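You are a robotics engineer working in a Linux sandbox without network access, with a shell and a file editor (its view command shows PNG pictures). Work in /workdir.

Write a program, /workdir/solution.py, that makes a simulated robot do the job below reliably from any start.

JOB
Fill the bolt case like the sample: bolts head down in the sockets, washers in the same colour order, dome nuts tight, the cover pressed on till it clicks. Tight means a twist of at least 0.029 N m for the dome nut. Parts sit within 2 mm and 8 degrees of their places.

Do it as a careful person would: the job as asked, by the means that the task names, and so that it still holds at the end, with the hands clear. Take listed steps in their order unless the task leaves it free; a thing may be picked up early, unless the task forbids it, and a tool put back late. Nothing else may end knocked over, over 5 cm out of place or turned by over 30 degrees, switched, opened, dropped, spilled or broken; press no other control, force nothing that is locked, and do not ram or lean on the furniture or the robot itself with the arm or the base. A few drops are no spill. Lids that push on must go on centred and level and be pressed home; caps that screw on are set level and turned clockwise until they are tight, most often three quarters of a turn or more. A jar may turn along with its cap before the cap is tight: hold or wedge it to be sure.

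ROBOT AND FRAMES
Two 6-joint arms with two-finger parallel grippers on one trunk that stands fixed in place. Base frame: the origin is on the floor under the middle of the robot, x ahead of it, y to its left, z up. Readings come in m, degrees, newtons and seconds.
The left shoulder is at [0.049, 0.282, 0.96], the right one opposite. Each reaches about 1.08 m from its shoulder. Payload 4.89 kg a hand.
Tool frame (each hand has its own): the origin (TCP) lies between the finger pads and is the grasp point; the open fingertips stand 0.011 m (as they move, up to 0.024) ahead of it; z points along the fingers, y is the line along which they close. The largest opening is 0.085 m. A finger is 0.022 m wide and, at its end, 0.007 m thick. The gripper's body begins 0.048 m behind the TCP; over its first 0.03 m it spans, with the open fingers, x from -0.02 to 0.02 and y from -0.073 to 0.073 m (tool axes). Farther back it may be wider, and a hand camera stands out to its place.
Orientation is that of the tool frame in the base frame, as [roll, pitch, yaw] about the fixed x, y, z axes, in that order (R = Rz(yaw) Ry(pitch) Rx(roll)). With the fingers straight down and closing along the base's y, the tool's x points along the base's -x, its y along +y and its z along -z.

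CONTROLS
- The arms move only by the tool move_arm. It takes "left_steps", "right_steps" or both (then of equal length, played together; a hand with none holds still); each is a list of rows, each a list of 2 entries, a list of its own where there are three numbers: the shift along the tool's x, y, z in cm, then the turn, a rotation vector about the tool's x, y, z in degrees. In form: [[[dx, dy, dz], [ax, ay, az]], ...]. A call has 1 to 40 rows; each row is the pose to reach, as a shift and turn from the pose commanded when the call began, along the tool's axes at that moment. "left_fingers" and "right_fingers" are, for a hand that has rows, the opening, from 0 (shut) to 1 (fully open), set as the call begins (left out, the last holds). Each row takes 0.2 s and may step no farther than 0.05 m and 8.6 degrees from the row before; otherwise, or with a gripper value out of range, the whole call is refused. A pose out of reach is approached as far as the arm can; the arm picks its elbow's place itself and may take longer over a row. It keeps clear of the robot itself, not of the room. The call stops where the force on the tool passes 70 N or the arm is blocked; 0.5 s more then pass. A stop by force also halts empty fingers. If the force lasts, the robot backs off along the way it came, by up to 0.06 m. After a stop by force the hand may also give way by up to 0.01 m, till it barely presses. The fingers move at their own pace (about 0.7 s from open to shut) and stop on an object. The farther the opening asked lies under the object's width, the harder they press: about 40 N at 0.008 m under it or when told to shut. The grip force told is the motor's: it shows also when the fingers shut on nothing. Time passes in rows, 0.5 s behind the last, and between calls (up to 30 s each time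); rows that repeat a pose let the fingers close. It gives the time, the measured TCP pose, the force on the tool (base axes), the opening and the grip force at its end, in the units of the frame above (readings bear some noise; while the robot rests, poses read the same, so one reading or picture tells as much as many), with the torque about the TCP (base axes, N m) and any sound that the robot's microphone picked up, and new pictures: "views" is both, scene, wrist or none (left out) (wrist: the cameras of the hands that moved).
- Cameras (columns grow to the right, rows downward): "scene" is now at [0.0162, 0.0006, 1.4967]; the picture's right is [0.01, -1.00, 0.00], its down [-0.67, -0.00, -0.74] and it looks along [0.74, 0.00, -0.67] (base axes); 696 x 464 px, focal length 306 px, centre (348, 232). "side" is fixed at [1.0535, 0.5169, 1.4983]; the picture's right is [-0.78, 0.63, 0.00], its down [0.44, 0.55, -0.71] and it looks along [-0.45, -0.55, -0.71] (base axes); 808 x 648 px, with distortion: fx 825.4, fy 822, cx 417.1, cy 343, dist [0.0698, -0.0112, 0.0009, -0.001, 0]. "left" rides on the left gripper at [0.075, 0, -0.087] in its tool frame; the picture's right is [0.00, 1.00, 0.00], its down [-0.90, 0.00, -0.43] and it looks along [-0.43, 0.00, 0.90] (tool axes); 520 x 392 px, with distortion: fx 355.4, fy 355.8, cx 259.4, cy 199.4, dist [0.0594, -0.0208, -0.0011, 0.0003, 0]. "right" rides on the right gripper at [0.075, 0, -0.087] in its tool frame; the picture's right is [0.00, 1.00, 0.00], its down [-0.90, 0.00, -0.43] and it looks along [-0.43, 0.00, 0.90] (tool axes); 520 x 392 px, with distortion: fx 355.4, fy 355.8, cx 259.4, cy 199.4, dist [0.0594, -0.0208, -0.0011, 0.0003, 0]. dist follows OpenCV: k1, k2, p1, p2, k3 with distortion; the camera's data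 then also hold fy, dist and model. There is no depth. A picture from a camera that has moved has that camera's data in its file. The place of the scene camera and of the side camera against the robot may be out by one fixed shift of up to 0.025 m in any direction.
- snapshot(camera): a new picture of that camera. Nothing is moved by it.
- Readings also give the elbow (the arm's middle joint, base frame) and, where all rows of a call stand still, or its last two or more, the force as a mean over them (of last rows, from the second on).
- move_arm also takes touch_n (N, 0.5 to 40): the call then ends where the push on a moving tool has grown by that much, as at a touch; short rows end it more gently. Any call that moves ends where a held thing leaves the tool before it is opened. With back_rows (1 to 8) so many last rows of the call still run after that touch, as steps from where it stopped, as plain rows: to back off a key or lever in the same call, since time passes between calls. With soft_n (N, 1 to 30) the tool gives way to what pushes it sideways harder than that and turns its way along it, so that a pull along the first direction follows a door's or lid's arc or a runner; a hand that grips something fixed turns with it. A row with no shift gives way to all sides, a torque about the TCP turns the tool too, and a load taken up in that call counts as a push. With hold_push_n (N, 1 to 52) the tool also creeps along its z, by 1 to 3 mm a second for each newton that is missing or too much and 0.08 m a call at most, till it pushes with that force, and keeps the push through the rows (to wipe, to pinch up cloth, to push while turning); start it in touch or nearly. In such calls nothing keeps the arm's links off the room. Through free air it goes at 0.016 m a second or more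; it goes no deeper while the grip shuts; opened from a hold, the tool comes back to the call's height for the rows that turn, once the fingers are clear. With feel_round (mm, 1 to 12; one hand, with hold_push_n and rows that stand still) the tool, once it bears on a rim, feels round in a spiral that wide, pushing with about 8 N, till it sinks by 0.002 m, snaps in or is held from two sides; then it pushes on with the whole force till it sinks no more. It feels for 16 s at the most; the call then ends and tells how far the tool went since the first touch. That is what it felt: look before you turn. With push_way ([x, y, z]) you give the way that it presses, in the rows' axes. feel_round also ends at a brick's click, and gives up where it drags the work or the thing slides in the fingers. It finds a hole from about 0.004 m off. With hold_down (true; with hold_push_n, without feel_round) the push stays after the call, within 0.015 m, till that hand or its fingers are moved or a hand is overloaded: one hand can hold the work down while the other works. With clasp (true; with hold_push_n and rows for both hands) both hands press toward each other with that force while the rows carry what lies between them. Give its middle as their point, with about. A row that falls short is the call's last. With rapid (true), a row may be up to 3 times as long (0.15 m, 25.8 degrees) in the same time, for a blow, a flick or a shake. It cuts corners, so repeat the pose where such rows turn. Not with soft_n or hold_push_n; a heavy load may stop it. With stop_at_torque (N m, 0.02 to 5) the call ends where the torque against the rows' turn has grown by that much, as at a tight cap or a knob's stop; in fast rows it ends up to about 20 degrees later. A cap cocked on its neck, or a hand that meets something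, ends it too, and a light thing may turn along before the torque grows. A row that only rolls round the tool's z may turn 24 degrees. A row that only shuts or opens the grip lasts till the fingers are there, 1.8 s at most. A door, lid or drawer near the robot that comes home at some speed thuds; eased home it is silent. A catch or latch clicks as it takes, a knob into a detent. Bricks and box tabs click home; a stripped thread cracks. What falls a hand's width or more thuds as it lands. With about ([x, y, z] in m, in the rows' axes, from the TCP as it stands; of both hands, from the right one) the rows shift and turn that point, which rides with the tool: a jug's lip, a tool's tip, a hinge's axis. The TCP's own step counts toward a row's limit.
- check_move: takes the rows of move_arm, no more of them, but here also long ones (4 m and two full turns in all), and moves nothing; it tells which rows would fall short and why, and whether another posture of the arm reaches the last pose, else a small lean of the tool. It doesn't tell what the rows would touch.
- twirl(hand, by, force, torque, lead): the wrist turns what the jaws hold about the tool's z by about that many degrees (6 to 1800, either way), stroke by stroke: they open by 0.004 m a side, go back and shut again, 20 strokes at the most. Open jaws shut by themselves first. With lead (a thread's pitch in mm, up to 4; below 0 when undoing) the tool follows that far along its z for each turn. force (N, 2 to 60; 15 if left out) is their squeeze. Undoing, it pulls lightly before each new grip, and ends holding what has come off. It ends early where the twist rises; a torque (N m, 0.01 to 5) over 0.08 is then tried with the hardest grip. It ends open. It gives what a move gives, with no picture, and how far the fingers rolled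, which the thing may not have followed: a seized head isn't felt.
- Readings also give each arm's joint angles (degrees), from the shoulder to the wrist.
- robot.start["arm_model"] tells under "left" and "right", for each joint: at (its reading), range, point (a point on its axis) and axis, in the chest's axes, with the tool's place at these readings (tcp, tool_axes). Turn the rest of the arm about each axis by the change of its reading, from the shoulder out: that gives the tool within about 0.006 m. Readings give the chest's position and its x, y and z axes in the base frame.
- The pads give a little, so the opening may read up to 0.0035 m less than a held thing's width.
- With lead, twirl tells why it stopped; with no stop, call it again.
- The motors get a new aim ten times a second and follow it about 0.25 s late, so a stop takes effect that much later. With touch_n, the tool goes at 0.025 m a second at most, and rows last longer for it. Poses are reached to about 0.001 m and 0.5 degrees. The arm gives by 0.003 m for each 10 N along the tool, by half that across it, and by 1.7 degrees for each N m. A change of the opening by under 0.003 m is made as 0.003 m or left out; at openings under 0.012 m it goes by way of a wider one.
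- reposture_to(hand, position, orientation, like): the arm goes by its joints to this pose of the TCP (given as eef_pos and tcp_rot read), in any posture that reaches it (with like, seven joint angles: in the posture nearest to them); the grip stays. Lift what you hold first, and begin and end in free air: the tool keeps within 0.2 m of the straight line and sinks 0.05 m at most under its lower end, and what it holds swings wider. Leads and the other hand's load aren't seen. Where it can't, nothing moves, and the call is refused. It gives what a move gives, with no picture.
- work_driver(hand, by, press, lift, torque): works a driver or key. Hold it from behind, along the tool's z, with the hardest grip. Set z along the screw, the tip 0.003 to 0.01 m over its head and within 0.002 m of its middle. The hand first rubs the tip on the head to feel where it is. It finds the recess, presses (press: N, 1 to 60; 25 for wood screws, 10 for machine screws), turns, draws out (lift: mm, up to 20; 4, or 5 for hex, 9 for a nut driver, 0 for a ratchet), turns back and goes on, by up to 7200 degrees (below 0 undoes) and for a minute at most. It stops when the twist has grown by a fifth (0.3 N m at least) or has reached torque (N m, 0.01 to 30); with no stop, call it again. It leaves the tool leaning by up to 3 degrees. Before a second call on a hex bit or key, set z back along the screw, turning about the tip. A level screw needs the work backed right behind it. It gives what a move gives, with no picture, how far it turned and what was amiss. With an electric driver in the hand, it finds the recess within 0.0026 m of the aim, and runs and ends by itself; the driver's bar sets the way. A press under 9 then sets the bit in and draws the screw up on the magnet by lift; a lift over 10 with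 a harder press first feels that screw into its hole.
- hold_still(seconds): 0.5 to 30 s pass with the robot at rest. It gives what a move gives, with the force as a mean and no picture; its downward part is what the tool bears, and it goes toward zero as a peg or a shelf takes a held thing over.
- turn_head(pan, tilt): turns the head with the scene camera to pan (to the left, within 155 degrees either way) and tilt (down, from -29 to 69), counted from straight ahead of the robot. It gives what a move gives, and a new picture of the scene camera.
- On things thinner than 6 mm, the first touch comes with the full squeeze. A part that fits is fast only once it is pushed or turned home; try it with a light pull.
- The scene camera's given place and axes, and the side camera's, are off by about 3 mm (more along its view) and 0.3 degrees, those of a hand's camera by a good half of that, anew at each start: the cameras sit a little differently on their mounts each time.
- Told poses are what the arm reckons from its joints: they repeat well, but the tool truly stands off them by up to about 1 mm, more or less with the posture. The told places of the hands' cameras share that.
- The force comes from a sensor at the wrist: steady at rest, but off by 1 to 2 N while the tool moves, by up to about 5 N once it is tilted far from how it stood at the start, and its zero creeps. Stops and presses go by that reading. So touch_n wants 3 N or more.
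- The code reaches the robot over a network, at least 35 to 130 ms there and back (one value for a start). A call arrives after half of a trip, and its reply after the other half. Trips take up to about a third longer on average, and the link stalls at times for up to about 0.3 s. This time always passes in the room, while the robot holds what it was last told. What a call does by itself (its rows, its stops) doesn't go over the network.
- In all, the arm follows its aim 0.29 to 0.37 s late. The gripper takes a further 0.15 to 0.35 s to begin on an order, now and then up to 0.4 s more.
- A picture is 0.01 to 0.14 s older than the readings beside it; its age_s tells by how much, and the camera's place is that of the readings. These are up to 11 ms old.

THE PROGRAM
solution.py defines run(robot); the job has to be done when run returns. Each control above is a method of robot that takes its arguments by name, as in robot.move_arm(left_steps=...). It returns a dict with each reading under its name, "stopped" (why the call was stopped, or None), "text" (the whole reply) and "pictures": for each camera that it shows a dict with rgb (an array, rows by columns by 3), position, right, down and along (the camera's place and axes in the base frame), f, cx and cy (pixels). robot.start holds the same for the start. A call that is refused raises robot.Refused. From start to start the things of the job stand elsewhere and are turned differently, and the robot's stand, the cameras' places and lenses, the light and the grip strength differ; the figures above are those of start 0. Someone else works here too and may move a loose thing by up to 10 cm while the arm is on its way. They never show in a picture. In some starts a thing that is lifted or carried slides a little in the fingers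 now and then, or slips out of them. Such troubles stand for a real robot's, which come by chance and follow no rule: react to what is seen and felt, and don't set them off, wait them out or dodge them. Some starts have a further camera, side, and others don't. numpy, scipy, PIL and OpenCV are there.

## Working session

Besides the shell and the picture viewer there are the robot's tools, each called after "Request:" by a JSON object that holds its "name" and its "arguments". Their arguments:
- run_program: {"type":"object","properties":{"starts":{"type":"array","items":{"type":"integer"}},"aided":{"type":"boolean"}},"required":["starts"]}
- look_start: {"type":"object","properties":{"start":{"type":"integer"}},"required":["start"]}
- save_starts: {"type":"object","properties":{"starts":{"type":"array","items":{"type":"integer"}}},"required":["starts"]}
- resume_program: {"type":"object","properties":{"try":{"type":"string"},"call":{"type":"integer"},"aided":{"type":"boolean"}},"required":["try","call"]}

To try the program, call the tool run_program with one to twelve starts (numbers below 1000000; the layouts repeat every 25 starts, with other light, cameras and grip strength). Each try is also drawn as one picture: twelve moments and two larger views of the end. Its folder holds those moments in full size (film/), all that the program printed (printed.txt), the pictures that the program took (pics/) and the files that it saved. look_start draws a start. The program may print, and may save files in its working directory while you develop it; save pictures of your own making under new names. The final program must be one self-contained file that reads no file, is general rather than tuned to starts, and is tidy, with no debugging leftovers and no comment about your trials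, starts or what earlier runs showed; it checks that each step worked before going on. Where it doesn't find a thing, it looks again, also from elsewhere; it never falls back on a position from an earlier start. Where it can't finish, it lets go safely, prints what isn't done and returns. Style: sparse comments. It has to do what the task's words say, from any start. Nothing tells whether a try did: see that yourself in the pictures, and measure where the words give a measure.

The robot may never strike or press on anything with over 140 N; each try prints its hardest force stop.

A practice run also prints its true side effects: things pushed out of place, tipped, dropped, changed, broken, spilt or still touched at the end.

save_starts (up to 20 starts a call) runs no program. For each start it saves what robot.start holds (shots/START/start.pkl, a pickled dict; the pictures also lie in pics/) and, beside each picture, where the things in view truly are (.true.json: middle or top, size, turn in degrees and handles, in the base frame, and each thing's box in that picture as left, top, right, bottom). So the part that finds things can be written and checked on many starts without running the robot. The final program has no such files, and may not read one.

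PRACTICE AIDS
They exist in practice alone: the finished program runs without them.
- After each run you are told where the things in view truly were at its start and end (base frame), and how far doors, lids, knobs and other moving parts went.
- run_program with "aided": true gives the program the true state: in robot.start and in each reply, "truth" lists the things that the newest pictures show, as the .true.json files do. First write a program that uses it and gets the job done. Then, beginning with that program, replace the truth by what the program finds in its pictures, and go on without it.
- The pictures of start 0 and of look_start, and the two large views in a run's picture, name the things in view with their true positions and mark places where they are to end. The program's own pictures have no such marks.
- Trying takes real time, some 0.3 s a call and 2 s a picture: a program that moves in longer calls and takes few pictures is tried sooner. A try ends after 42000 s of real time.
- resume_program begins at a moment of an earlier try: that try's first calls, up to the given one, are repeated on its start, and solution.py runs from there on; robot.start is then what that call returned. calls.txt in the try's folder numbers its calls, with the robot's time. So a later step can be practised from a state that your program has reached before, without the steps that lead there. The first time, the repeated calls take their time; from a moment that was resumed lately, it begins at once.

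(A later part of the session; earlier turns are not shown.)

```bash
cd /workdir && ls && wc -l src/*.py && cat mk.sh && cat src/a_base.py
```

```text
__pycache__
ba0.py
ba1.py
corr0_left.pkl
corr0_right.pkl
dev.py
exp.py
exp1.py
exp2.py
exp3.py
exp4.py
exp_old.py
harness.py
lib0.py
mk.sh
mkresume.py
mont.py
pics
runs
shots
solution.py
src
src_018
src_023
st.py
start0
state.py
state_1_207.py
summ.py
t1.py
t2.py
t3.py
t4.py
t5.py
t6.py
t7.py
t8.py
t9.py
v
vis0.py
z0.py
z1.py
z2.py
z3.py
z4.py
  251 src/a_base.py
  174 src/b_vision.py
  275 src/c_survey.py
   84 src/d_plan.py
  190 src/e_job.py
  368 src/f_work.py
 1342 total
# dev build; "mk.sh final" builds the tidy file; "mk.sh exp FILE" adds an experiment that starts from state.py
if [ "$1" = final ]; then cat src/*.py | grep -v '# DEV$' | sed 's/  # FINAL$//' > solution.py
elif [ "$1" = exp ]; then (cat src/*.py | grep -v '# FINAL$'; cat state.py $2 harness.py) > solution.py
else (cat src/*.py | grep -v '# FINAL$'; cat harness.py) > solution.py; fi
python -m pyflakes solution.py 2>/dev/null; python -m py_compile solution.py
"""Fills the bolt case like the sample: bolts, washers, dome nuts, cover."""
import itertools
from dataclasses import dataclass, replace
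from functools import partial

import cv2
import numpy as np
from scipy.ndimage import gaussian_filter1d
from scipy.spatial.transform import Rotation

MM = 0.001
UP = np.array([0.0, 0.0, 1.0])

# The robot
CAMERA_AT = np.array([0.075, 0.0, -0.087])
CAMERA_AXES = Rotation.from_euler("xyz", [-25.5, 0, 90], degrees=True).as_matrix()
FULL_OPENING = 0.085
TOOL_LENGTH, WRIST_SIDE, WRIST_AHEAD = 0.2423, 0.1337, 0.1
STRETCH_LIMIT = 0.809
GIVE_PER_NEWTON = 0.3 * MM


class Trouble(Exception):
    """The job can't go on."""


class Mishap(Trouble):
    """A step went wrong, but may be tried again."""


def turn(axis, degrees):
    return Rotation.from_euler(axis, degrees, degrees=True).as_matrix()


def tool_axes(yaw, lean=0.0):
    """Fingers down; a positive lean points them away from the camera's side."""
    return turn("z", yaw) @ turn("y", -lean) @ np.diag([-1.0, 1.0, -1.0])


def wrap(angle, period):
    return (angle + period / 2) % period - period / 2


def rotvec(matrix):
    return Rotation.from_matrix(matrix).as_rotvec(degrees=True)


def rotmat(vector):
    return Rotation.from_rotvec(vector, degrees=True).as_matrix()


def yaw_of(axes):
    return np.degrees(np.arctan2(-axes[0, 1], axes[1, 1]))


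def between(start, end, step):
    """Evenly spaced poses up to end; the yaw never passes behind the wrist."""
    (p0, a0), (p1, a1) = start, end
    yaw0, yaw1 = yaw_of(a0), yaw_of(a1)
    tilt = rotvec(turn("z", -yaw1) @ a1 @ a0.T @ turn("z", yaw0))
    angle = np.hypot(yaw1 - yaw0, np.linalg.norm(tilt))
    count = int(np.ceil(max(1, np.linalg.norm(p1 - p0) / step, angle / 7.5)))
    return [(p0 + (p1 - p0) * t, turn("z", yaw0 + (yaw1 - yaw0) * t) @ rotmat(tilt * t) @ turn("z", -yaw0) @ a0)
            for t in np.arange(1, count + 1) / count]


def tip_depth(opening):
    """How far the fingertips stand ahead of the TCP."""
    return np.sqrt(0.0575**2 - (opening / 2 - 0.0055) ** 2) - 0.0329


def rectangle(x0, x1, y0, y1, z):
    return np.array([[x0, y0, z], [x1, y0, z], [x1, y1, z], [x0, y1, z]])


def finger_sections(opening):
    """Cross-sections of each finger in the tool frame, from the tip back to the gripper's body."""
    tip, gap = tip_depth(opening), opening / 2
    sections = [(0, 11, gap, gap + 7.5 * MM), (15, 11, gap, gap + 13 * MM), (37, 14, gap, gap + 21 * MM),
                (50, 20, gap, gap + 33 * MM), (88, 20, 0, 0.07)]
    return [[rectangle(-x * MM, x * MM, sign * y0, sign * y1, tip - h * MM) for h, x, y0, y1 in sections]
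            for sign in (-1, 1)]


class View:
    """A hand camera's picture, with the means to map between it and the room."""

    def __init__(self, picture, tcp, opening, mount):
        u, _, vt = np.linalg.svd(np.array([picture["right"], picture["down"], picture["along"]]).T)
        self.told_axes = u @ vt
        self.tool = self.told_axes @ CAMERA_AXES.T
        self.tcp, self.opening = np.array(tcp), opening
        self.rgb = np.asarray(picture["rgb"])
        self.focal = np.array([picture["f"], picture.get("fy", picture["f"])])
        self.centre = np.array([picture["cx"], picture["cy"]])
        self.dist = np.array(picture.get("dist", np.zeros(5)), float)
        self.set_mount(mount)

    def set_mount(self, mount):
        self.mount = mount
        self.at = self.tcp + self.tool @ (CAMERA_AT + mount[:3])
        self.axes = self.told_axes @ Rotation.from_rotvec(mount[3:6]).as_matrix()

    def project(self, points):
        q = (points - self.at) @ self.axes
        depth = np.maximum(q[..., 2], MM)
        x, y = q[..., 0] / depth, q[..., 1] / depth
        k1, k2, p1, p2, k3 = self.dist
        r = np.minimum(x * x + y * y, 1.5)
        gain = 1 + r * (k1 + r * (k2 + r * k3))
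        u = x * gain + 2 * p1 * x * y + p2 * (r + 2 * x * x)
        v = y * gain + p1 * (r + 2 * y * y) + 2 * p2 * x * y
        return np.stack([u, v], -1) * self.focal + self.centre

    def cast(self, points, z):
        """Where the lines of sight through the points meet the level z."""
        ray = points - self.at
        return self.at[:2] + ray[..., :2] * ((z - self.at[2]) / ray[..., 2:])

    def clear_of_fingers(self, margin):
        hidden = np.zeros(self.rgb.shape[:2], np.uint8)
        for sections in finger_sections(self.opening):
            for pair in zip(sections[:3], sections[1:4]):
                uv = self.project(self.tcp + np.vstack(pair) @ self.tool.T)
                cv2.fillConvexPoly(hidden, cv2.convexHull(np.round(uv).astype(np.int32)), 1)
        return 1 - cv2.dilate(hidden, np.ones((2 * margin + 1,) * 2, np.uint8))

    def sample(self, points, margin=3):
        """The colours at a grid of points, and which of them the picture shows."""
        uv = self.project(points).astype(np.float32)
        rgb = cv2.remap(self.rgb, uv, None, cv2.INTER_CUBIC, borderMode=cv2.BORDER_REPLICATE)
        return rgb, cv2.remap(self.clear_of_fingers(margin), uv, None, cv2.INTER_NEAREST) > 0


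class Arm:
    def __init__(self, robot, side):
        self.robot, self.side = robot, side
        self.sign = 1 if side == "left" else -1
        start = robot.start
        self.base = np.array(start["chest position"]) + start["arm_model"][side]["point"][0]
        self.mount, self.wood, self.table, self.sounds = np.zeros(6), None, None, []
        self.read(start)
        self.aim, self.aim_axes = self.tcp, self.axes

    def read(self, reply):
        self.reply = reply
        self.tcp = np.array(reply[self.side + "_eef_pos"], float)
        self.axes = turn("xyz", reply[self.side + "_tcp_rot"])
        self.opening, self.squeeze = reply[self.side + "_opening"], reply[self.side + "_finger_force"]
        self.stopped = reply.get("stopped")
        self.sounds += [str(reply["heard"])] if reply.get("heard") else []
        self.force = np.array(reply[self.side + "_wrist_force"], float)  # DEV

    def posture(self, tcp, axes):
        """The distance from shoulder to wrist, and the arm's heading, for a pose."""
        wrist = tcp - TOOL_LENGTH * axes[:, 2] - self.base
        heading = np.arctan2(wrist[1], wrist[0]) + self.sign * np.arcsin(WRIST_SIDE / np.hypot(*wrist[:2]))
        side = np.array([-np.sin(heading), np.cos(heading), 0.0])
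        ahead = np.cross(axes[:, 2], side)
        wrist = wrist - WRIST_AHEAD * ahead / np.linalg.norm(ahead)
        return np.linalg.norm(wrist - side * (wrist @ side)), np.degrees(heading)

    def reaches(self, tcp, axes):
        return self.posture(tcp, axes)[0] <= STRETCH_LIMIT

    def stay(self):
        return self.aim, self.aim_axes

    def follow(self, poses, opening=None, **options):
        """Plays the poses as rows and keeps track of the commanded pose."""
        rows = [[(self.aim_axes.T @ (p - self.aim) * 100).tolist(), rotvec(self.aim_axes.T @ axes).tolist()]
                for p, axes in poses]
        options[self.side + "_steps"] = rows
        if opening is not None:
            options[self.side + "_fingers"] = float(np.clip(opening / FULL_OPENING, 0, 1))
        self.read(self.robot.move_arm(**options))
        aim, axes = poses[-1]
        miss, twist = self.tcp - aim, rotvec(self.axes @ axes.T)
        arrived = not self.stopped and np.linalg.norm(miss) < 2 * MM and np.linalg.norm(twist) < 1
        share = 0.3 if arrived else 1.0
        self.aim, self.aim_axes = aim + share * miss, rotmat(share * twist) @ axes

    def move(self, tcp, axes=None, opening=None, step=0.03, rest=0, **options):
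        end = (np.array(tcp, float), self.aim_axes if axes is None else axes)
        self.follow(between(self.stay(), end, step) + [end] * rest, opening, **options)

    def set_fingers(self, opening, **options):
        self.follow([self.stay()] * 5, opening, **options)

    def release(self, opening, **options):
        """Opens the fingers; freed of its load, the tool shows where it is commanded to be."""
        self.set_fingers(opening, **options)
        self.aim, self.aim_axes = self.tcp, self.axes

    def settle(self, tcp, axes):
        """The joints stick a little: comes down to the pose anew till the fingertips are truly there."""
        for _ in range(4):
            self.move(tcp, axes, step=0.012, rest=1)
            if np.linalg.norm((self.tcp - tcp + 0.02 * (self.axes - axes)[:, 2])[:2]) < 0.35 * MM:
                return
            self.move(tcp + UP * 6 * MM, axes)
        self.move(tcp, axes, rest=1)

    def touch_down(self, depth):
        """Sinks slowly; tells whether something was met."""
        self.move(self.aim - UP * depth, step=max(1 * MM, depth / 38), touch_n=3.5)
        return bool(self.stopped)

    def bear_down(self, force, rows=5):
        """Pushes straight down; the commanded pose then lies under the tool by the arm's give."""
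        self.follow([self.stay()] * rows, hold_push_n=force, push_way=(self.aim_axes.T @ -UP).tolist())
        dbg("   press", force, self.tcp * 1000, self.force, self.stopped)  # DEV
        self.aim = self.tcp - UP * force * GIVE_PER_NEWTON

    def within_reach(self, tcp, axes):
        """The pose, leaned outward about the fingertips as far as is needed to reach it."""
        tips = tcp + axes[:, 2] * 0.02
        across = np.cross(tips - self.base, UP)
        for lean in range(0, 40, 2):
            leaned = rotmat(lean * across / np.linalg.norm(across)) @ axes
            if self.reaches(tips - leaned[:, 2] * 0.02, leaned):
                return tips - leaned[:, 2] * 0.02, leaned
        raise Trouble(f"the {self.side} arm can't reach {np.round(tcp, 2)}")

    def travel(self, tcp, axes, height, opening=None, **options):
        """Up to the height, across, and down to the pose."""
        start, end = self.stay(), (np.array(tcp, float), axes)
        corners = [self.within_reach(p + UP * max(height - p[2], 0), a) for p, a in (start, end)]
        poses = []
        for a, b in itertools.pairwise([start, *corners, end]):
            if np.linalg.norm(a[0] - b[0]) > MM or np.linalg.norm(rotvec(a[1] @ b[1].T)) > 0.5:
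                poses += between(a, b, 0.035) + [b]
        poses += [end]
        while True:
            near = itertools.takewhile(lambda p: np.linalg.norm(rotvec(p[1] @ self.aim_axes.T)) < 160, poses[:40])
            count = len(list(near))
            if count == len(poses):
                self.follow(poses, opening, **options)
            else:
                self.follow(poses[:count], opening)
            poses = poses[count:]
            if self.stopped:
                raise Mishap(f"the {self.side} arm {self.stopped}")
            if not poses:
                return

    def on_table(self, at):
        return np.array([at[0], at[1], self.table])

    def view(self):
        return View(self.reply["pictures"][self.side], self.tcp, self.opening, self.mount)
```

```bash
cd /workdir && cat src/b_vision.py
```

```text
# The things; heights are over the table
SOCKET_YS = 38 * MM * np.array([-1.5, -0.5, 0.5, 1.5])
COLLAR_TOP = 17 * MM
HEAD_HEIGHT, BOLT_HEIGHT, WASHER_HEIGHT, NUT_HEX = 4 * MM, 16 * MM, 6 * MM, 7.4 * MM
BOLT_TIP, NUT_HEIGHT, NUT_CORNERS, THREAD_PITCH = BOLT_HEIGHT - HEAD_HEIGHT, 12 * MM, 11.55 * MM, 1 * MM
COVER_HALF, COVER_HEIGHT, COVER_SEAT = np.array([25 * MM, 84 * MM]), 34 * MM, 7 * MM
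SAMPLE_BEHIND, SAMPLE_WASHERS = 95 * MM, 50 * MM
GAP_STEP = 0.1 * MM


def ring(radius, z, count=24):
    """A level polygon; a hexagon's flats face x."""
    angles = (np.arange(count) + 0.5) * 2 * np.pi / count
    return np.stack([radius * np.cos(angles), radius * np.sin(angles), np.full(count, z)], -1)


def hexagon(flats, z):
    return ring(flats / np.sqrt(3), z, 6)


def hex_faces(flats, z0, z1):
    low, high = hexagon(flats, z0), hexagon(flats, z1)
    return [np.array([low[k - 1], low[k], high[k], high[k - 1]]) for k in range(6)]


def shank(z0, z1):
    return [np.vstack([ring(3 * MM, z0), ring(3 * MM, z1 - 0.8 * MM), ring(2.2 * MM, z1)]), ring(2.2 * MM, z1)]


def dome(radius, z):
    return np.vstack([ring(radius * np.cos(a), z + radius * np.sin(a)) for a in np.linspace(0, 1.5, 7)])


def cover_rim(z0, z1, width=2.2 * MM):
    (x, y), w = COVER_HALF, width
    bars = [(-x, w - x, -y, y), (x - w, x, -y, y), (-x, x, -y, w - y), (-x, x, y - w, y)]
    return [np.vstack([rectangle(*bar, z0), rectangle(*bar, z1)]) for bar in bars]


@dataclass
class Shape:
    """Convex patches, each of one unknown colour: walls, drawn far to near, then tops in their order."""
    walls: list
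    tops: list
    level: float


BOLT = Shape(hex_faces(10 * MM, 0, HEAD_HEIGHT),
             [hexagon(10 * MM, HEAD_HEIGHT)] + shank(HEAD_HEIGHT, BOLT_HEIGHT), 6 * MM)
NUT = Shape(hex_faces(10 * MM, 0, NUT_HEX), [hexagon(10 * MM, NUT_HEX), dome(4.6 * MM, NUT_HEX)], NUT_HEX)
WASHER = Shape([np.vstack([ring(10 * MM, 0, 48), ring(10 * MM, WASHER_HEIGHT - 0.6 * MM, 48)])],
               [ring(9.7 * MM, WASHER_HEIGHT, 48), ring(3.25 * MM, WASHER_HEIGHT)], WASHER_HEIGHT)
SOCKET = Shape([], [hexagon(flats * MM, 0) @ turn("z", 30) for flats in (17.2, 11.1)], 0.0)
COVER = Shape(cover_rim(0, 2.5 * MM), [], 1.5 * MM)
BOLT_IN_SOCKET = Shape([], SOCKET.tops + [hexagon(10 * MM, 0) @ turn("z", 30)] + shank(0, BOLT_TIP), 4 * MM)
WASHER_ON_BOLT = Shape(WASHER.walls, WASHER.tops[:1] + shank(WASHER_HEIGHT, BOLT_TIP), WASHER_HEIGHT)


def blur(image, sigma):
    return cv2.GaussianBlur(image, (0, 0), sigma)


def high_pass(image, seen, sigma):
    weight = seen.astype(np.float32)
    return (image - blur(image * weight, sigma) / (blur(weight, sigma) + 1e-3)) * weight


def erode(mask, radius):
    return cv2.erode(mask.astype(np.uint8), np.ones((2 * int(radius) + 1,) * 2, np.uint8)) > 0


def colour_features(rgb):
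    """Blueness, greenness and a damped brightness: light and shade count for little."""
    rgb = rgb.astype(np.float32)
    red, green, blue = np.moveaxis(rgb, -1, 0)
    total = red + green + blue + 40
    return np.stack([(blue - red) / total, (green - red) / total, 0.25 * np.log(total)], -1)


def level_grid(centre, half, res, z):
    nx, ny = (np.ceil(np.broadcast_to(half, 2) / res)).astype(int)
    xs, ys = centre[0] + res * np.arange(-nx, nx + 1), centre[1] + res * np.arange(-ny, ny + 1)
    return np.stack(np.broadcast_arrays(xs[:, None], ys[None, :], z), -1)


def fill(size, corners):
    """The convex hull of (row, column) points, with soft edges."""
    fine = np.zeros((size[0] * 3, size[1] * 3), np.uint8)
    hull = cv2.convexHull(np.round((corners[:, ::-1] * 3 + 1) * 16).astype(np.int32))
    cv2.fillConvexPoly(fine, hull, 255, cv2.LINE_8, 4)
    return cv2.resize(fine, (size[1], size[0]), interpolation=cv2.INTER_AREA).astype(np.float32) / 255


def peak_offset(before, at, after):
    curve = before + after - 2 * at
    return float(np.clip(0.5 * (before - after) / curve, -1, 1)) if curve < 0 else 0.0


@dataclass
class Fit:
    at: np.ndarray
    yaw: float
    energy: float
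    share: float


def patch_masks(view, shape, at, yaw, size, res):
    def placed(patch):
        return at + patch @ turn("z", yaw).T

    walls = sorted(map(placed, shape.walls), key=lambda p: -np.linalg.norm(p.mean(0) - view.at))
    masks = []
    for patch in walls + [placed(top) for top in shape.tops]:
        mask = fill(size, (view.cast(patch, at[2] + shape.level) - at[:2]) / res + np.array(size) // 2)
        masks = [m * (1 - mask) for m in masks] + [mask]
    return [m for m in masks if m.sum() > 4]


def fit_shape(view, shape, at, span, yaws=(0.0,), res=0.2 * MM):
    """Where, within span of at, the shape's patches best explain the edges in the picture."""
    at = np.array(at, float)
    z = at[2] + shape.level
    pixel = np.linalg.norm(at - view.at) / view.focal[0]
    sharp, wide = max(0.75 * pixel / res, 0.6), max(2.5 * pixel / res, 2.0)
    points = np.vstack(shape.walls + shape.tops)
    outline = np.vstack([view.cast(at + points @ turn("z", yaw).T, z) for yaw in yaws]) - at[:2]
    half = np.ceil(np.abs(outline).max(0) / res + 2 * wide).astype(int)
    size, reach = tuple(2 * half + 1), int(np.ceil(span / res)) + 1
    rgb, seen = view.sample(level_grid(at, (half + reach - 0.5) * res, res, z))
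    bands = [high_pass(feature, seen, wide) for feature in cv2.split(colour_features(rgb))]
    scores = []
    for yaw in yaws:
        masks = [blur(m, sharp) for m in patch_masks(view, shape, at, yaw, size, res)]
        basis = np.array([(m - blur(m, wide)).ravel() for m in masks])
        gram = basis @ basis.T
        basis = np.linalg.solve(np.linalg.cholesky(gram + np.eye(len(gram)) * 0.004 * gram.trace()), basis)
        scores.append(sum(cv2.matchTemplate(band, b.reshape(size).astype(np.float32), cv2.TM_CCORR) ** 2
                          for b in basis for band in bands))
    scores = np.array(scores)
    inner = scores[:, 1:-1, 1:-1]
    k, i, j = np.array(np.unravel_index(inner.argmax(), inner.shape)) + [0, 1, 1]
    shift = np.array([i + peak_offset(*scores[k, i - 1:i + 2, j]), j + peak_offset(*scores[k, i, j - 1:j + 2])])
    yaw = float(yaws[k])
    if 0 < k < len(yaws) - 1:
        yaw += peak_offset(*inner[k - 1:k + 2].max((1, 2))) * (yaws[1] - yaws[0])
    support = blur(sum(patch_masks(view, shape, at, yaw, size, res)), wide) > 0.08
    total = sum((band[i:i + size[0], j:j + size[1]][support] ** 2).sum() for band in bands)
    energy = float(scores[k, i, j])
    return Fit(at + np.append((shift - reach) * res, 0), yaw, energy * res**2 / pixel, energy / (total + 1e-9))


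def locate(view, shape, at, span, hexagonal=False, yaw=0.0):
    """A coarse fit, then a fine one."""
    fit = fit_shape(view, shape, at, span, np.arange(0.0, 60, 10) if hexagonal else (yaw,), 0.4 * MM)
    yaws = fit.yaw + np.arange(-10.0, 11, 5) if hexagonal else (yaw,)
    return fit_shape(view, shape, fit.at, 1.0 * MM, yaws)


def edges_in_gap(view, foot):
    """How strong the edges are on a line between the pads, across a held part's foot."""
    strip = level_grid(foot * [1, 0, 0], (22 * MM, 1.2 * MM), GAP_STEP, foot[2])
    features = colour_features(view.sample(view.tcp + strip @ view.tool.T)[0]).mean(1)
    slope = np.gradient(gaussian_filter1d(features, 2, axis=0), axis=0)
    return np.minimum(np.sqrt(np.linalg.norm(slope, axis=1)), 0.15)


def slide(before, after):
    """How far the edges in the gap have shifted."""
    reach = int(6 * MM / GAP_STEP)
    before, after = (edges - gaussian_filter1d(edges, 20) for edges in (before, after))
    match = np.correlate(after, before[reach:-reach])
    dbg("   match", match[reach - 3:reach + 4].max() / match.max(), match.max() / (before[reach:-reach] ** 2).sum())  # DEV
    return 0.0 if match[reach - 3:reach + 4].max() > 0.8 * match.max() else (match.argmax() - reach) * GAP_STEP
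```

```bash
cd /workdir && cat src/c_survey.py
```

```text
def table_height(views, centre):
    """The level at which two pictures agree best."""
    levels, agreement = np.arange(0.6, 0.93, 3 * MM), []
    for z in levels:
        samples = [view.sample(level_grid(centre, (0.14, 0.2), 2 * MM, z), 12) for view in views]
        both = samples[0][1] & samples[1][1]
        a, b = (high_pass(colour_features(rgb)[..., 0], both, 3) for rgb, _ in samples)
        agreement.append((a * b).sum() / np.sqrt((a * a).sum() * (b * b).sum() + 1e-9))
    return float(levels[np.argmax(agreement)])


def table_colour(view, tray):
    """The usual colour of the table top round the tray."""
    grid = level_grid(tray[:2] - [0.05, 0], (0.09, 0.22), 2 * MM, tray[2])
    rgb, seen = view.sample(grid, 12)
    beside = (np.abs(grid[..., :2] - tray[:2]) > [0.04, 0.115]).any(-1)
    return np.median(colour_features(rgb)[seen & beside][:, :2], axis=0)


def calibrate(views, centre, z, wood):
    """The camera's place on its mount, by making the table's grain agree between pictures."""
    state = np.append(views[0].mount, z)
    prior = np.diag(1 / np.array([2, 2, 2, 4, 4, 4, 0.1]) ** 2) / MM**2
    for res in np.array([2, 2, 1.2, 1.2, 0.7, 0.7, 0.45, 0.45]) * MM:
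        grid = level_grid(centre, 0.085, res, state[6])
        grains, masks, moves = [], [], []
        for view in views:
            rgb, seen = view.sample(grid, 12)
            features = colour_features(rgb)
            plain = np.linalg.norm(blur(features, 1)[..., :2] - wood, axis=-1) < 0.22
            mask = erode(seen, 2) & erode(plain, 3 * MM / res + 1)
            grain = high_pass(blur(features[..., 2], 1.2), mask, 4)
            grains.append(grain / np.sqrt(blur(grain**2, 8) + 1e-5))
            masks.append(erode(mask, 3))
        grains, masks = np.array(grains), np.array(masks)
        mean = (grains * masks).sum(0) / np.maximum(masks.sum(0), 1)
        slope = np.stack(np.gradient(mean, res), -1)
        used = masks.sum(0) >= 3
        points, slope, weight = grid[used], slope[used], masks[:, used].astype(float)
        for view in views:
            at, axes, columns = view.at, view.axes, []
            for nudge in np.eye(7) * 1e-5:
                view.set_mount(state[:6] + nudge[:6])
                rays = (points + UP * nudge[6] - view.at) @ view.axes @ axes.T
                view.set_mount(state[:6])
                columns.append(((view.cast(at + rays, state[6]) - points[:, :2]) * slope).sum(1) / 1e-5)
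            moves.append(np.stack(columns, -1))
        moves, error = np.array(moves), grains[:, used] - mean[used]
        moves -= (moves * weight[..., None]).sum(0) / weight.sum(0)[:, None]
        weight /= 1 + error**2
        weight *= len(views) / ((weight * (slope**2).sum(1)).sum() * (0.1 * MM) ** 2)
        moves, error, weight = moves.reshape(-1, 7), error.ravel(), weight.ravel()
        pull = prior @ (state - np.append(np.zeros(6), z)) + moves.T @ (weight * error)
        state = state - np.linalg.solve(prior + moves.T @ (moves * weight[:, None]), pull)
        for view in views:
            view.set_mount(state[:6])
    mismatch = np.average(error**2, weights=weight > 0)
    return state[:6], mismatch


@dataclass
class Block:
    """An upright box or, with no corners, a cylinder; at is the middle of its foot."""
    at: np.ndarray
    yaw: float
    half: np.ndarray
    height: float
    rounding: float = 0.0

    def distance(self, points):
        local = (points - self.at) @ turn("z", self.yaw)
        side = np.linalg.norm(np.maximum(np.abs(local[..., :2]) - self.half, 0), axis=-1) - self.rounding
        return np.hypot(np.maximum(side, 0), np.maximum(local[..., 2] - self.height, 0))

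    def hides(self, view, points, margin):
        x, y = self.half + self.rounding + margin
        corners = np.vstack([rectangle(-x, x, -y, y, 0), rectangle(-x, x, -y, y, self.height)])
        outline = view.cast(self.at + corners @ turn("z", self.yaw).T, points[0, 2])
        hull = cv2.convexHull((outline / MM).astype(np.float32))
        return np.array([cv2.pointPolygonTest(hull, tuple(p[:2] / MM), False) >= 0 for p in points])


def best_row(score, grid, yaws):
    """The place and yaw at which four spots, spaced like the sockets, score best together."""
    res = grid[1, 0, 0] - grid[0, 0, 0]
    best = (-np.inf, None, 0.0)
    for yaw in yaws:
        steps = [turn("z", yaw)[:2, 1] * y / res for y in SOCKET_YS]
        spots = np.array([cv2.warpAffine(score, np.float32([[1, 0, -dy], [0, 1, -dx]]), score.shape[::-1])
                          for dx, dy in steps])
        total = (spots.mean(0) + spots.min(0)) / 2
        if total.max() > best[0]:
            best = (total.max(), grid.reshape(-1, 3)[total.argmax()], float(yaw))
    return best


def annulus(inner, outer, size, res):
    radius = np.linalg.norm(level_grid((0, 0), size, res, 0.0), axis=-1)
    return ((radius >= inner) & (radius <= outer)).astype(np.float32)


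def find_tray(view, z):
    """The middle of the row of light collars on the dark tray, and its yaw."""
    res = 0.8 * MM
    grid = level_grid(view.at[:2] + [0.19, 0], (0.22, 0.3), res, z + COLLAR_TOP)
    rgb, seen = view.sample(grid)
    features = colour_features(rgb)
    collar = blur(annulus(5.8 * MM, 9 * MM, 10.5 * MM, res), 1)
    padded = np.pad(features[..., 2], len(collar) // 2, mode="edge")
    score = cv2.matchTemplate(padded, collar, cv2.TM_CCOEFF_NORMED)
    grey = np.linalg.norm(blur(features[..., :2], 6), axis=-1) < 0.2
    quality, at, yaw = best_row(blur(score * grey * erode(seen, 10), 1), grid, np.arange(-30, 30.1, 1))
    if quality < 0.3:
        return None
    return fit_tray(view, at - UP * COLLAR_TOP, yaw)


def fit_tray(view, at, yaw, span=3 * MM):
    """The tray's place and yaw from its four collars; their spacing gives the distance."""
    for _ in range(2):
        along = turn("z", yaw)[:, 1]
        fits = [locate(view, SOCKET, at + along * y + UP * COLLAR_TOP, span, yaw=yaw) for y in SOCKET_YS]
        if min(fit.share for fit in fits) < 0.4:
            return None
        spots = np.array([fit.at for fit in fits])
        along = SOCKET_YS @ spots / (SOCKET_YS @ SOCKET_YS)
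        at = view.at + (spots.mean(0) - view.at) / np.linalg.norm(along) - UP * COLLAR_TOP
        yaw = np.degrees(np.arctan2(-along[0], along[1]))
    return at, yaw


def hue(rgb):
    red, green, blue = np.asarray(rgb, float)
    return np.degrees(np.arctan2(np.sqrt(3) * (green - blue), 2 * red - green - blue))


def ring_colour(view, centre, radii):
    rgb, seen = view.sample(centre + np.array([ring(r, 0) for r in radii]))
    return rgb[seen].astype(float)


def washer_hue(view, at):
    colours = ring_colour(view, at + UP * WASHER_HEIGHT, (6.5 * MM, 8 * MM))
    return hue(np.median(colours, axis=0)) if len(colours) else np.nan


def read_sample(view, expected, yaw):
    """The sample's place and the hues of its washers, in the order of the sockets."""
    res = 0.6 * MM
    grid = level_grid(expected, (0.05, 0.13), res, expected[2] + SAMPLE_WASHERS)
    rgb, seen = view.sample(grid)
    chroma = blur(colour_features(rgb)[..., :2], 1)
    inside, outside = annulus(6.5 * MM, 9 * MM, 16 * MM, res), annulus(12 * MM, 15 * MM, 16 * MM, res)
    inside, outside = (cv2.filter2D(chroma, -1, kernel / kernel.sum()) for kernel in (inside, outside))
    score = (np.linalg.norm(inside - outside, axis=-1) - np.linalg.norm(outside, axis=-1) / 2) * erode(seen, 5)
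    quality, at, yaw = best_row(score, grid, yaw + np.arange(-6, 6.1, 2))
    hues = []
    for y in SOCKET_YS:
        colours = ring_colour(view, at + turn("z", yaw)[:, 1] * y, (7 * MM, 8 * MM, 9 * MM))
        if quality < 0.03 or len(colours) < 30:
            return None
        vivid = np.ptp(colours, axis=1)
        hues.append(hue(np.median(colours[vivid >= np.median(vivid)], axis=0)))
    return at - UP * SAMPLE_WASHERS, hues


def strangeness(view, grid, wood):
    """How far each place's colour is from the table's, and where the picture shows it."""
    rgb, seen = view.sample(grid, 10)
    return np.linalg.norm(colour_features(rgb)[..., :2] - wood, axis=-1), seen


def bare_share(view, at, radius, wood):
    """How much of a square on the table is seen to be bare."""
    odd, seen = strangeness(view, level_grid(at, radius, 1 * MM, at[2]), wood)
    return np.mean(seen & (odd < 0.2))


def disc(radius):
    return cv2.getStructuringElement(cv2.MORPH_ELLIPSE, (2 * int(radius) + 1,) * 2)


def find_cover(view, centre, half, z, wood, fixtures):
    """The rim of the clear cover: a thin line all round a rectangle."""
    res = 1.2 * MM
    grid = level_grid(centre, half, res, z + COVER.level)
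    odd, seen = strangeness(view, grid, wood)
    for block in fixtures:
        seen &= block.distance(grid) > 2 * MM
    line = cv2.morphologyEx(blur(odd, 0.6), cv2.MORPH_TOPHAT, disc(3))
    line = blur(np.minimum(line, 0.2) * erode(seen, 1), 0.8)
    x, y = COVER_HALF - 1.1 * MM
    sides = [np.linspace([s * x, -y], [s * x, y], 30) for s in (-1, 1)]
    sides += [np.linspace([-x, s * y], [x, s * y], 12) for s in (-1, 1)]
    pad = int(0.09 / res)
    padded, (rows, cols) = np.pad(line, pad), line.shape
    best = (0.0, None, 0.0)
    for yaw in np.arange(-90, 90, 1.5):
        means = [sum(padded[i:i + rows, j:j + cols] for i, j in pad + np.round(
            side @ turn("z", yaw)[:2, :2].T / res).astype(int)) / len(side) for side in sides]
        total = np.prod(means, axis=0) ** 0.25
        if total.max() > best[0]:
            best = (total.max(), grid.reshape(-1, 3)[total.argmax()] - UP * COVER.level, yaw)
    if best[0] < 0.05:
        return None
    return fit_cover(view, best[1], best[2])


def fit_cover(view, at, yaw):
    fit = fit_shape(view, COVER, at, 4 * MM, yaw + np.arange(-2, 2.1, 0.5), 0.45 * MM)
    return Part("cover", fit.at, fit.yaw, fit.share)


@dataclass(eq=False)
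class Part:
    kind: str
    at: np.ndarray
    yaw: float
    share: float
    hue: float = 0.0
    boltness: float = 0.0

    def block(self):
        if self.kind == "cover":
            return Block(self.at, self.yaw, COVER_HALF, COVER_HEIGHT)
        radius, height = (10 * MM, WASHER_HEIGHT) if self.kind == "washer" else (6 * MM, BOLT_HEIGHT)
        return Block(self.at, 0.0, np.zeros(2), height, radius)


SHAPES = {"bolt": BOLT, "nut": NUT, "washer": WASHER, "cover": COVER}
# How much of the edges a shape has to explain: to be found from afar, and to be confirmed from close by
FOUND_SHARE = {"bolt": 0.52, "nut": 0.52, "washer": 0.4, "cover": 0.55}
CLOSE_SHARE = {"bolt": 0.4, "nut": 0.33, "washer": 0.22, "cover": 0.38}


def identify(view, at, span, kinds):
    """The kind of part that fits best near at."""
    fits = {kind: locate(view, SHAPES[kind], at, span, kind != "washer") for kind in kinds}
    kind = max(fits, key=lambda k: fits[k].share)
    fit = fits[kind]
    if kind == "washer":
        return Part(kind, fit.at, fit.yaw, fit.share, hue=washer_hue(view, fit.at))
    return Part(kind, fit.at, fit.yaw, fit.share, boltness=fits["bolt"].share - fits["nut"].share)


def find_parts(view, centre, half, z, wood, fixtures):
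    """The bolts, nuts and washers that stand free on the table."""
    res = 1.0 * MM
    grid = level_grid(centre, np.add(half, 0.025), res, z + 6 * MM)
    odd, seen = strangeness(view, grid, wood)
    odd = blur(odd * seen, 1)
    raised = odd - cv2.morphologyEx(odd, cv2.MORPH_OPEN, disc(14))
    blobs = blur(cv2.morphologyEx(cv2.morphologyEx(raised, cv2.MORPH_CLOSE, disc(4)), cv2.MORPH_OPEN, disc(2)), 3)
    around = annulus(15 * MM, 18 * MM, 18 * MM, res)
    bare = cv2.filter2D(((odd < 0.25) & seen).astype(np.float32), -1, around / around.sum())
    peaks = (blobs == cv2.dilate(blobs, disc(10))) & (blobs > 0.1) & (bare > 0.5) & erode(seen, 9)
    peaks &= (np.abs(grid[..., :2] - centre[:2]) <= half).all(-1)
    spots, parts = grid[peaks], []
    for block in fixtures:
        spots = spots[~block.hides(view, spots, 0.0)] if len(spots) else spots
    for spot in spots:
        colour = np.median(ring_colour(view, spot, (3 * MM, 4.5 * MM, 6 * MM)), axis=0)
        odd_hue = abs(wrap(hue(colour) - hue(wood_rgb(wood)), 360)) > 18
        kinds = ["washer"] if odd_hue and np.ptp(colour) > 0.45 * colour.max() else ["bolt", "nut"]
        part = identify(view, spot - UP * 6 * MM, 4 * MM, kinds)
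        dbg("      blob", part)  # DEV
        if part.share > FOUND_SHARE[part.kind] and all(np.linalg.norm(part.at - other.at) > 8 * MM for other in parts):
            parts.append(part)
    return parts


def wood_rgb(wood):
    return np.array([0.0, wood[1], wood[0]])
```

```bash
cd /workdir && cat src/d_plan.py src/e_job.py
```

```text
# By kind: the width between the pads, the opening before the grip, the fingertips' height over the part's foot
GRIPS = {"bolt": (6 * MM, 20 * MM, 5.5 * MM), "washer": (20 * MM, 30 * MM, 1.2 * MM),
         "nut": (10 * MM, 20 * MM, 1.5 * MM), "cover": (50 * MM, 66 * MM, 16 * MM)}
LOOK_RISE = 40 * MM
LEANS = (0, 5, 10, 15, 20)
STROKE = 120


def grip_pose(kind, at, yaw, lean):
    """The pose that holds an upright part whose foot is at; leaning, it sits nearer the lower corner."""
    width, _, height = GRIPS[kind]
    axes = tool_axes(yaw, lean)
    aside = 0.0 if kind == "cover" else np.clip(lean * 0.4, -5, 5) * MM
    sine = np.sin(np.radians(lean))
    edge = at + UP * (height + 11 * MM * abs(sine) - aside * sine)
    return edge - axes @ [aside, 0, tip_depth(width)], axes


def hand_points(opening):
    """Points on the outside of the fingers, the gripper's body and its camera, in the tool frame."""
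    lumps = [pair for sections in finger_sections(opening) for pair in itertools.pairwise(sections)]
    lumps.append([rectangle(0.045, 0.1, -0.03, 0.03, z) for z in (-0.068, -0.12)])
    lumps.append([rectangle(-0.038, 0.038, -0.038, 0.038, z) for z in (-0.062, -0.1)])
    points = []
    for low, high in lumps:
        for corners in np.linspace(low, high, 4):
            points += [np.linspace(corners[k - 1], corners[k], 4, endpoint=False) for k in range(4)]
    return np.vstack(points)


def clearance(pose, opening_points, blocks):
    points = pose[0] + opening_points @ pose[1].T
    near = [block for block in blocks if np.linalg.norm(block.at[:2] - pose[0][:2]) < 0.12 + block.half.max()]
    return min([block.distance(points).min() for block in near], default=1.0)


def pose_costs(arm, kind, at, yaws, lean, blocks, rise=LOOK_RISE):
    """For each yaw, how awkward it is to hold a part there; infinite where it can't be done."""
    points, costs = hand_points(GRIPS[kind][1]), []
    for yaw in yaws:
        tcp, axes = grip_pose(kind, at, yaw, lean)
        stretch, heading = arm.posture(tcp + UP * rise, axes)
        if stretch > STRETCH_LIMIT or abs(yaw - heading) > 135 or abs(yaw) > 170:
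            costs.append(np.inf)
            continue
        room = min(clearance((tcp + UP * up, axes), points, blocks) for up in (0, rise / 2))
        tight = max(0, 1 - room / (9 * MM))
        costs.append(np.inf if room < 1.5 * MM else abs(yaw - heading) / 15 + 30 * tight**2)
    return np.array(costs)


@dataclass
class Plan:
    cost: float
    arm: Arm
    lean: float
    pick_yaw: float
    place_yaw: float


def plan_carry(arm, part, goal, goal_yaw, blocks, screw=False):
    """The best way for an arm to take a part and set it down upright at the goal, turned to goal_yaw if given."""
    period = {"cover": 180, "nut": 60}.get(part.kind, 15)
    picks = wrap(part.yaw + 90, period) + np.arange(-180, 181, period)
    places = np.arange(-180.0, 181, 15) + (0 if goal_yaw is None else wrap(goal_yaw, 15))
    apart = places[None, :] - picks[:, None]
    pairing = np.abs(apart) / 60
    if goal_yaw is not None:
        pairing[np.abs(wrap(part.yaw + apart - goal_yaw, 180 if part.kind == "cover" else 60)) > 1] = np.inf
    best = Plan(np.inf, arm, 0, 0, 0)
    for lean in LEANS:
        costs = pose_costs(arm, part.kind, part.at, picks, lean, blocks)[:, None] + pairing + lean
        if costs.min() >= best.cost:
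            continue
        costs = costs + pose_costs(arm, part.kind, goal, places, lean, blocks)
        if screw:
            strokes, span = pose_costs(arm, part.kind, goal, places, lean, blocks, 4 * MM), STROKE // 15
            costs = costs + [strokes[j - span:j + 1].max() if j >= span else np.inf for j in range(len(places))]
        i, j = np.unravel_index(costs.argmin(), costs.shape)
        if costs[i, j] < best.cost:
            best = Plan(costs[i, j], arm, lean, picks[i], places[j])
    return best


TRAVEL_HEIGHT, GRIP_REACH = 0.118, 1.0
# Places to look at, from the tray; all but the first two of an arm are used only while something is missing
SURVEY = {"right": [(-0.12, -0.12), (-0.01, -0.17), (-0.12, 0.0), (0.07, -0.19), (-0.06, -0.26), (-0.17, -0.1)],
          "left": [(-0.12, 0.19), (-0.01, 0.22), (-0.12, 0.36), (-0.01, 0.38), (0.07, 0.22), (-0.17, 0.1)]}


class Bench:
    """Knows where things are, and moves the arms about to see them."""

    def __init__(self, robot):
        self.arms = [Arm(robot, "right"), Arm(robot, "left")]
        self.out = set(self.arms)
        self.parts = []

    def park(self, arm):
        if arm in self.out:
            home = arm.base + [0.48, 0, 0.1]
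            arm.travel(home, tool_axes(0), min(home[2], arm.aim[2] + 0.12))
            self.out.discard(arm)

    def call(self, arm):
        for other in self.arms:
            if other is not arm:
                self.park(other)
        self.out.add(arm)

    def go(self, arm, tcp, axes, opening=None, look=False):
        self.call(arm)
        arm.travel(tcp, axes, self.tray[2] + TRAVEL_HEIGHT, opening, views="wrist" if look else "none")
        return arm.view() if look else None

    def look_at(self, arm, target, distance, yaw=0.0, lean=0.0):
        """A picture with the open hand pointing at the target, leaned outward as far as its reach needs."""
        across = np.cross(target - arm.base, UP)
        for outward in range(0, 46, 3):
            axes = rotmat(outward * across / np.linalg.norm(across)) @ tool_axes(yaw, lean)
            tcp = target - axes[:, 2] * distance
            tcp[2] = max(tcp[2], self.tray[2] + 0.095)
            if arm.reaches(tcp, axes):
                return self.go(arm, tcp, axes, FULL_OPENING, look=True)
        raise Mishap(f"the {arm.side} arm can't get a view of {np.round(target, 2)}")

    def nearest_arm(self, at):
        return min(self.arms, key=lambda arm: np.linalg.norm(arm.base - at))

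    def from_tray(self, x, y):
        return self.tray + turn("z", self.tray_yaw) @ [x, y, 0]

    def fixtures(self):
        return [Block(self.tray, self.tray_yaw, np.array([34, 110]) * MM, 8 * MM),
                Block(self.tray, self.tray_yaw, np.array([26, 85]) * MM, 13 * MM),
                Block(self.sample, self.tray_yaw, np.array([28, 90]) * MM, 68 * MM)]

    def blocks(self, but=None):
        return self.fixtures() + [part.block() for part in self.parts if part is not but]

    def find_case(self):
        for arm, ys in zip(self.arms * 2, [(-0.07, 0.04), (0.2, 0.09), (-0.25, -0.16), (0.0, 0.1)]):
            self.call(arm)
            views = []
            for y in ys:
                arm.travel(arm.base * [0, 0, 1] + [0.68, y, 0.11], tool_axes(0, 10), 0.0, FULL_OPENING,
                           views="wrist")
                views.append(arm.view())
            z = table_height(views, (0.82, np.mean(ys)))
            for view in views:
                if found := find_tray(view, z):
                    self.tray, self.tray_yaw = found
                    self.sample = self.from_tray(SAMPLE_BEHIND, 0)
                    for each in self.arms:
                        each.table = self.tray[2]
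                    return
        raise Trouble("the tray was not found")

    def read_colours(self):
        """The hues of the sample's washers, socket by socket."""
        arms = sorted(self.arms, key=lambda arm: np.linalg.norm(arm.base - self.tray))
        for distance, arm in itertools.product((0.17, 0.13, 0.22), arms):
            view = self.look_at(arm, self.from_tray(0.04, 0), distance)
            if found := read_sample(view, self.sample, self.tray_yaw):
                gaps = [abs(wrap(a - b, 360)) for a, b in itertools.combinations(found[1], 2)]
                if min(gaps) > 15:
                    self.sample, self.hues = found
                    return
        raise Trouble("the sample's colours could not be read")

    def note(self, seen):
        """Takes a sighting into the list of loose parts; bolt or nut is told from all views together."""
        for part in self.parts:
            near = np.linalg.norm(part.at[:2] - seen.at[:2]) < 9 * MM
            if part.kind == seen.kind == "cover" or (near and "cover" not in (part.kind, seen.kind)):
                part.at, part.yaw, part.hue, part.kind = seen.at, seen.yaw, seen.hue, seen.kind
                part.share = max(part.share, seen.share)
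                part.boltness += seen.boltness
                if part.kind in ("bolt", "nut"):
                    part.kind = "bolt" if part.boltness > 0 else "nut"
                return
        self.parts.append(seen)

    def observe(self, arm, view, centre, half, cover=True):
        """Brings the list of loose parts up to date from a picture."""
        if cover and (seen := find_cover(view, centre, half, arm.table, arm.wood, self.fixtures())):
            dbg("      cover", seen)  # DEV
            if seen.share > FOUND_SHARE["cover"]:
                self.note(seen)
        for seen in find_parts(view, centre, half, arm.table, arm.wood, self.fixtures()):
            if np.linalg.norm(seen.at - self.nearest_arm(seen.at).base) < GRIP_REACH:
                self.note(seen)
        covers = [part.block() for part in self.parts if part.kind == "cover"]
        self.parts = [part for part in self.parts if part.kind == "cover" or not (
            any(block.distance(part.at) < 3 * MM for block in covers)
            or bare_share(view, part.at + UP * 5 * MM, 7 * MM, arm.wood) > 0.97)]

    def scan(self, arm, target):
        view = self.look_at(arm, target, 0.2, lean=6)
        if arm.wood is None:
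            arm.wood = table_colour(view, self.tray)
        self.observe(arm, view, np.array([self.tray[0], target[1]]), (0.22, 0.25))

    def search(self, enough):
        """Looks over the table from one place after another till enough is found."""
        for arm in self.arms:
            for x, y in SURVEY[arm.side]:
                if enough():
                    return
                self.scan(arm, self.from_tray(x, y))

    def free_spots(self, near, room):
        """Places on the table with room round them, the nearest first."""
        spots = level_grid(self.from_tray(-0.02, 0.05), (0.11, 0.28), 10 * MM, self.tray[2]).reshape(-1, 3)
        gaps = np.min([block.distance(spots) for block in self.blocks()], axis=0)
        return spots[np.argsort(np.linalg.norm(spots - near, axis=1) + 50 * np.maximum(room - gaps, 0))]

    def feel_top(self, arm, top, half_width, above, below):
        """The height at which the shut fingers meet a top expected here, or None."""
        heading = arm.posture(top, tool_axes(0))[1]
        for lean in LEANS:
            axes = tool_axes(heading, lean)
            tip = np.array([0, 3.5 * MM, tip_depth(0)])
            rise = min(half_width, 11 * MM) * np.tan(np.radians(lean))
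            tcp = top + UP * (rise + above) - axes @ tip
            if arm.reaches(tcp + UP * 0.02, axes):
                break
        if np.linalg.norm(arm.aim[:2] - tcp[:2]) > 0.03 or arm not in self.out:
            self.go(arm, tcp + UP * 0.01, axes, 0)
        else:
            arm.travel(tcp + UP * 0.01, axes, tcp[2] + 0.015, 0)
        arm.move(tcp, rest=1)
        met = arm.touch_down(above + below)
        return (arm.tcp + arm.axes @ tip)[2] - rise if met else None

    def calibrate(self, arm):
        """Feels the table's height, and finds how the hand's camera sits from pictures all round."""
        for x, y in ((-0.08, 0.15), (-0.1, 0.22), (-0.03, 0.2)):
            near = self.from_tray(x, arm.sign * y)
            spot = self.free_spots(near, 0.035)[0]
            heading = arm.posture(spot, tool_axes(0))[1]
            views = [self.look_at(arm, spot, distance, heading + yaw, lean) for yaw, lean, distance in
                     [(-110, 0, 0.1), (-55, 0, 0.1), (0, 18, 0.11), (55, 0, 0.1), (110, 0, 0.1), (0, 0, 0.17),
                      (0, 0, 0.1)]]
            self.observe(arm, views[-1], spot, (0.09, 0.09), cover=False)
            spot = self.free_spots(spot, 0.03)[0]
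            if bare_share(views[-1], spot, 16 * MM, arm.wood) < 0.95:
                continue
            height = self.feel_top(arm, spot, 1.0, 6 * MM, 8 * MM)
            if height is None:
                continue
            arm.table = height
            mount, mismatch = calibrate(views, spot, arm.table, arm.wood)
            dbg(arm.side, "table", arm.table, "mount", mount * 1000, mismatch)  # DEV
            if mismatch < 0.25:
                arm.mount = mount
                return
        raise Trouble(f"the {arm.side} hand's camera could not be calibrated")

    def survey(self):
        self.find_case()
        self.read_colours()
        dbg("tray", self.tray, self.tray_yaw, self.sample, np.array(self.hues))  # DEV
        for arm in self.arms:
            for x, y in SURVEY[arm.side][:2]:
                self.scan(arm, self.from_tray(x, y))
            self.calibrate(arm)
        self.search(lambda: len(self.parts) >= 3 * len(SOCKET_YS) + 1)
        arm = self.nearest_arm(self.tray)
        if found := fit_tray(self.look_at(arm, self.tray, 0.1), self.tray, self.tray_yaw, 6 * MM):
            self.tray[:2], self.tray_yaw = found[0][:2], found[1]
        dbg("tray", self.tray, self.tray_yaw, *self.parts, sep="\n")  # DEV
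```

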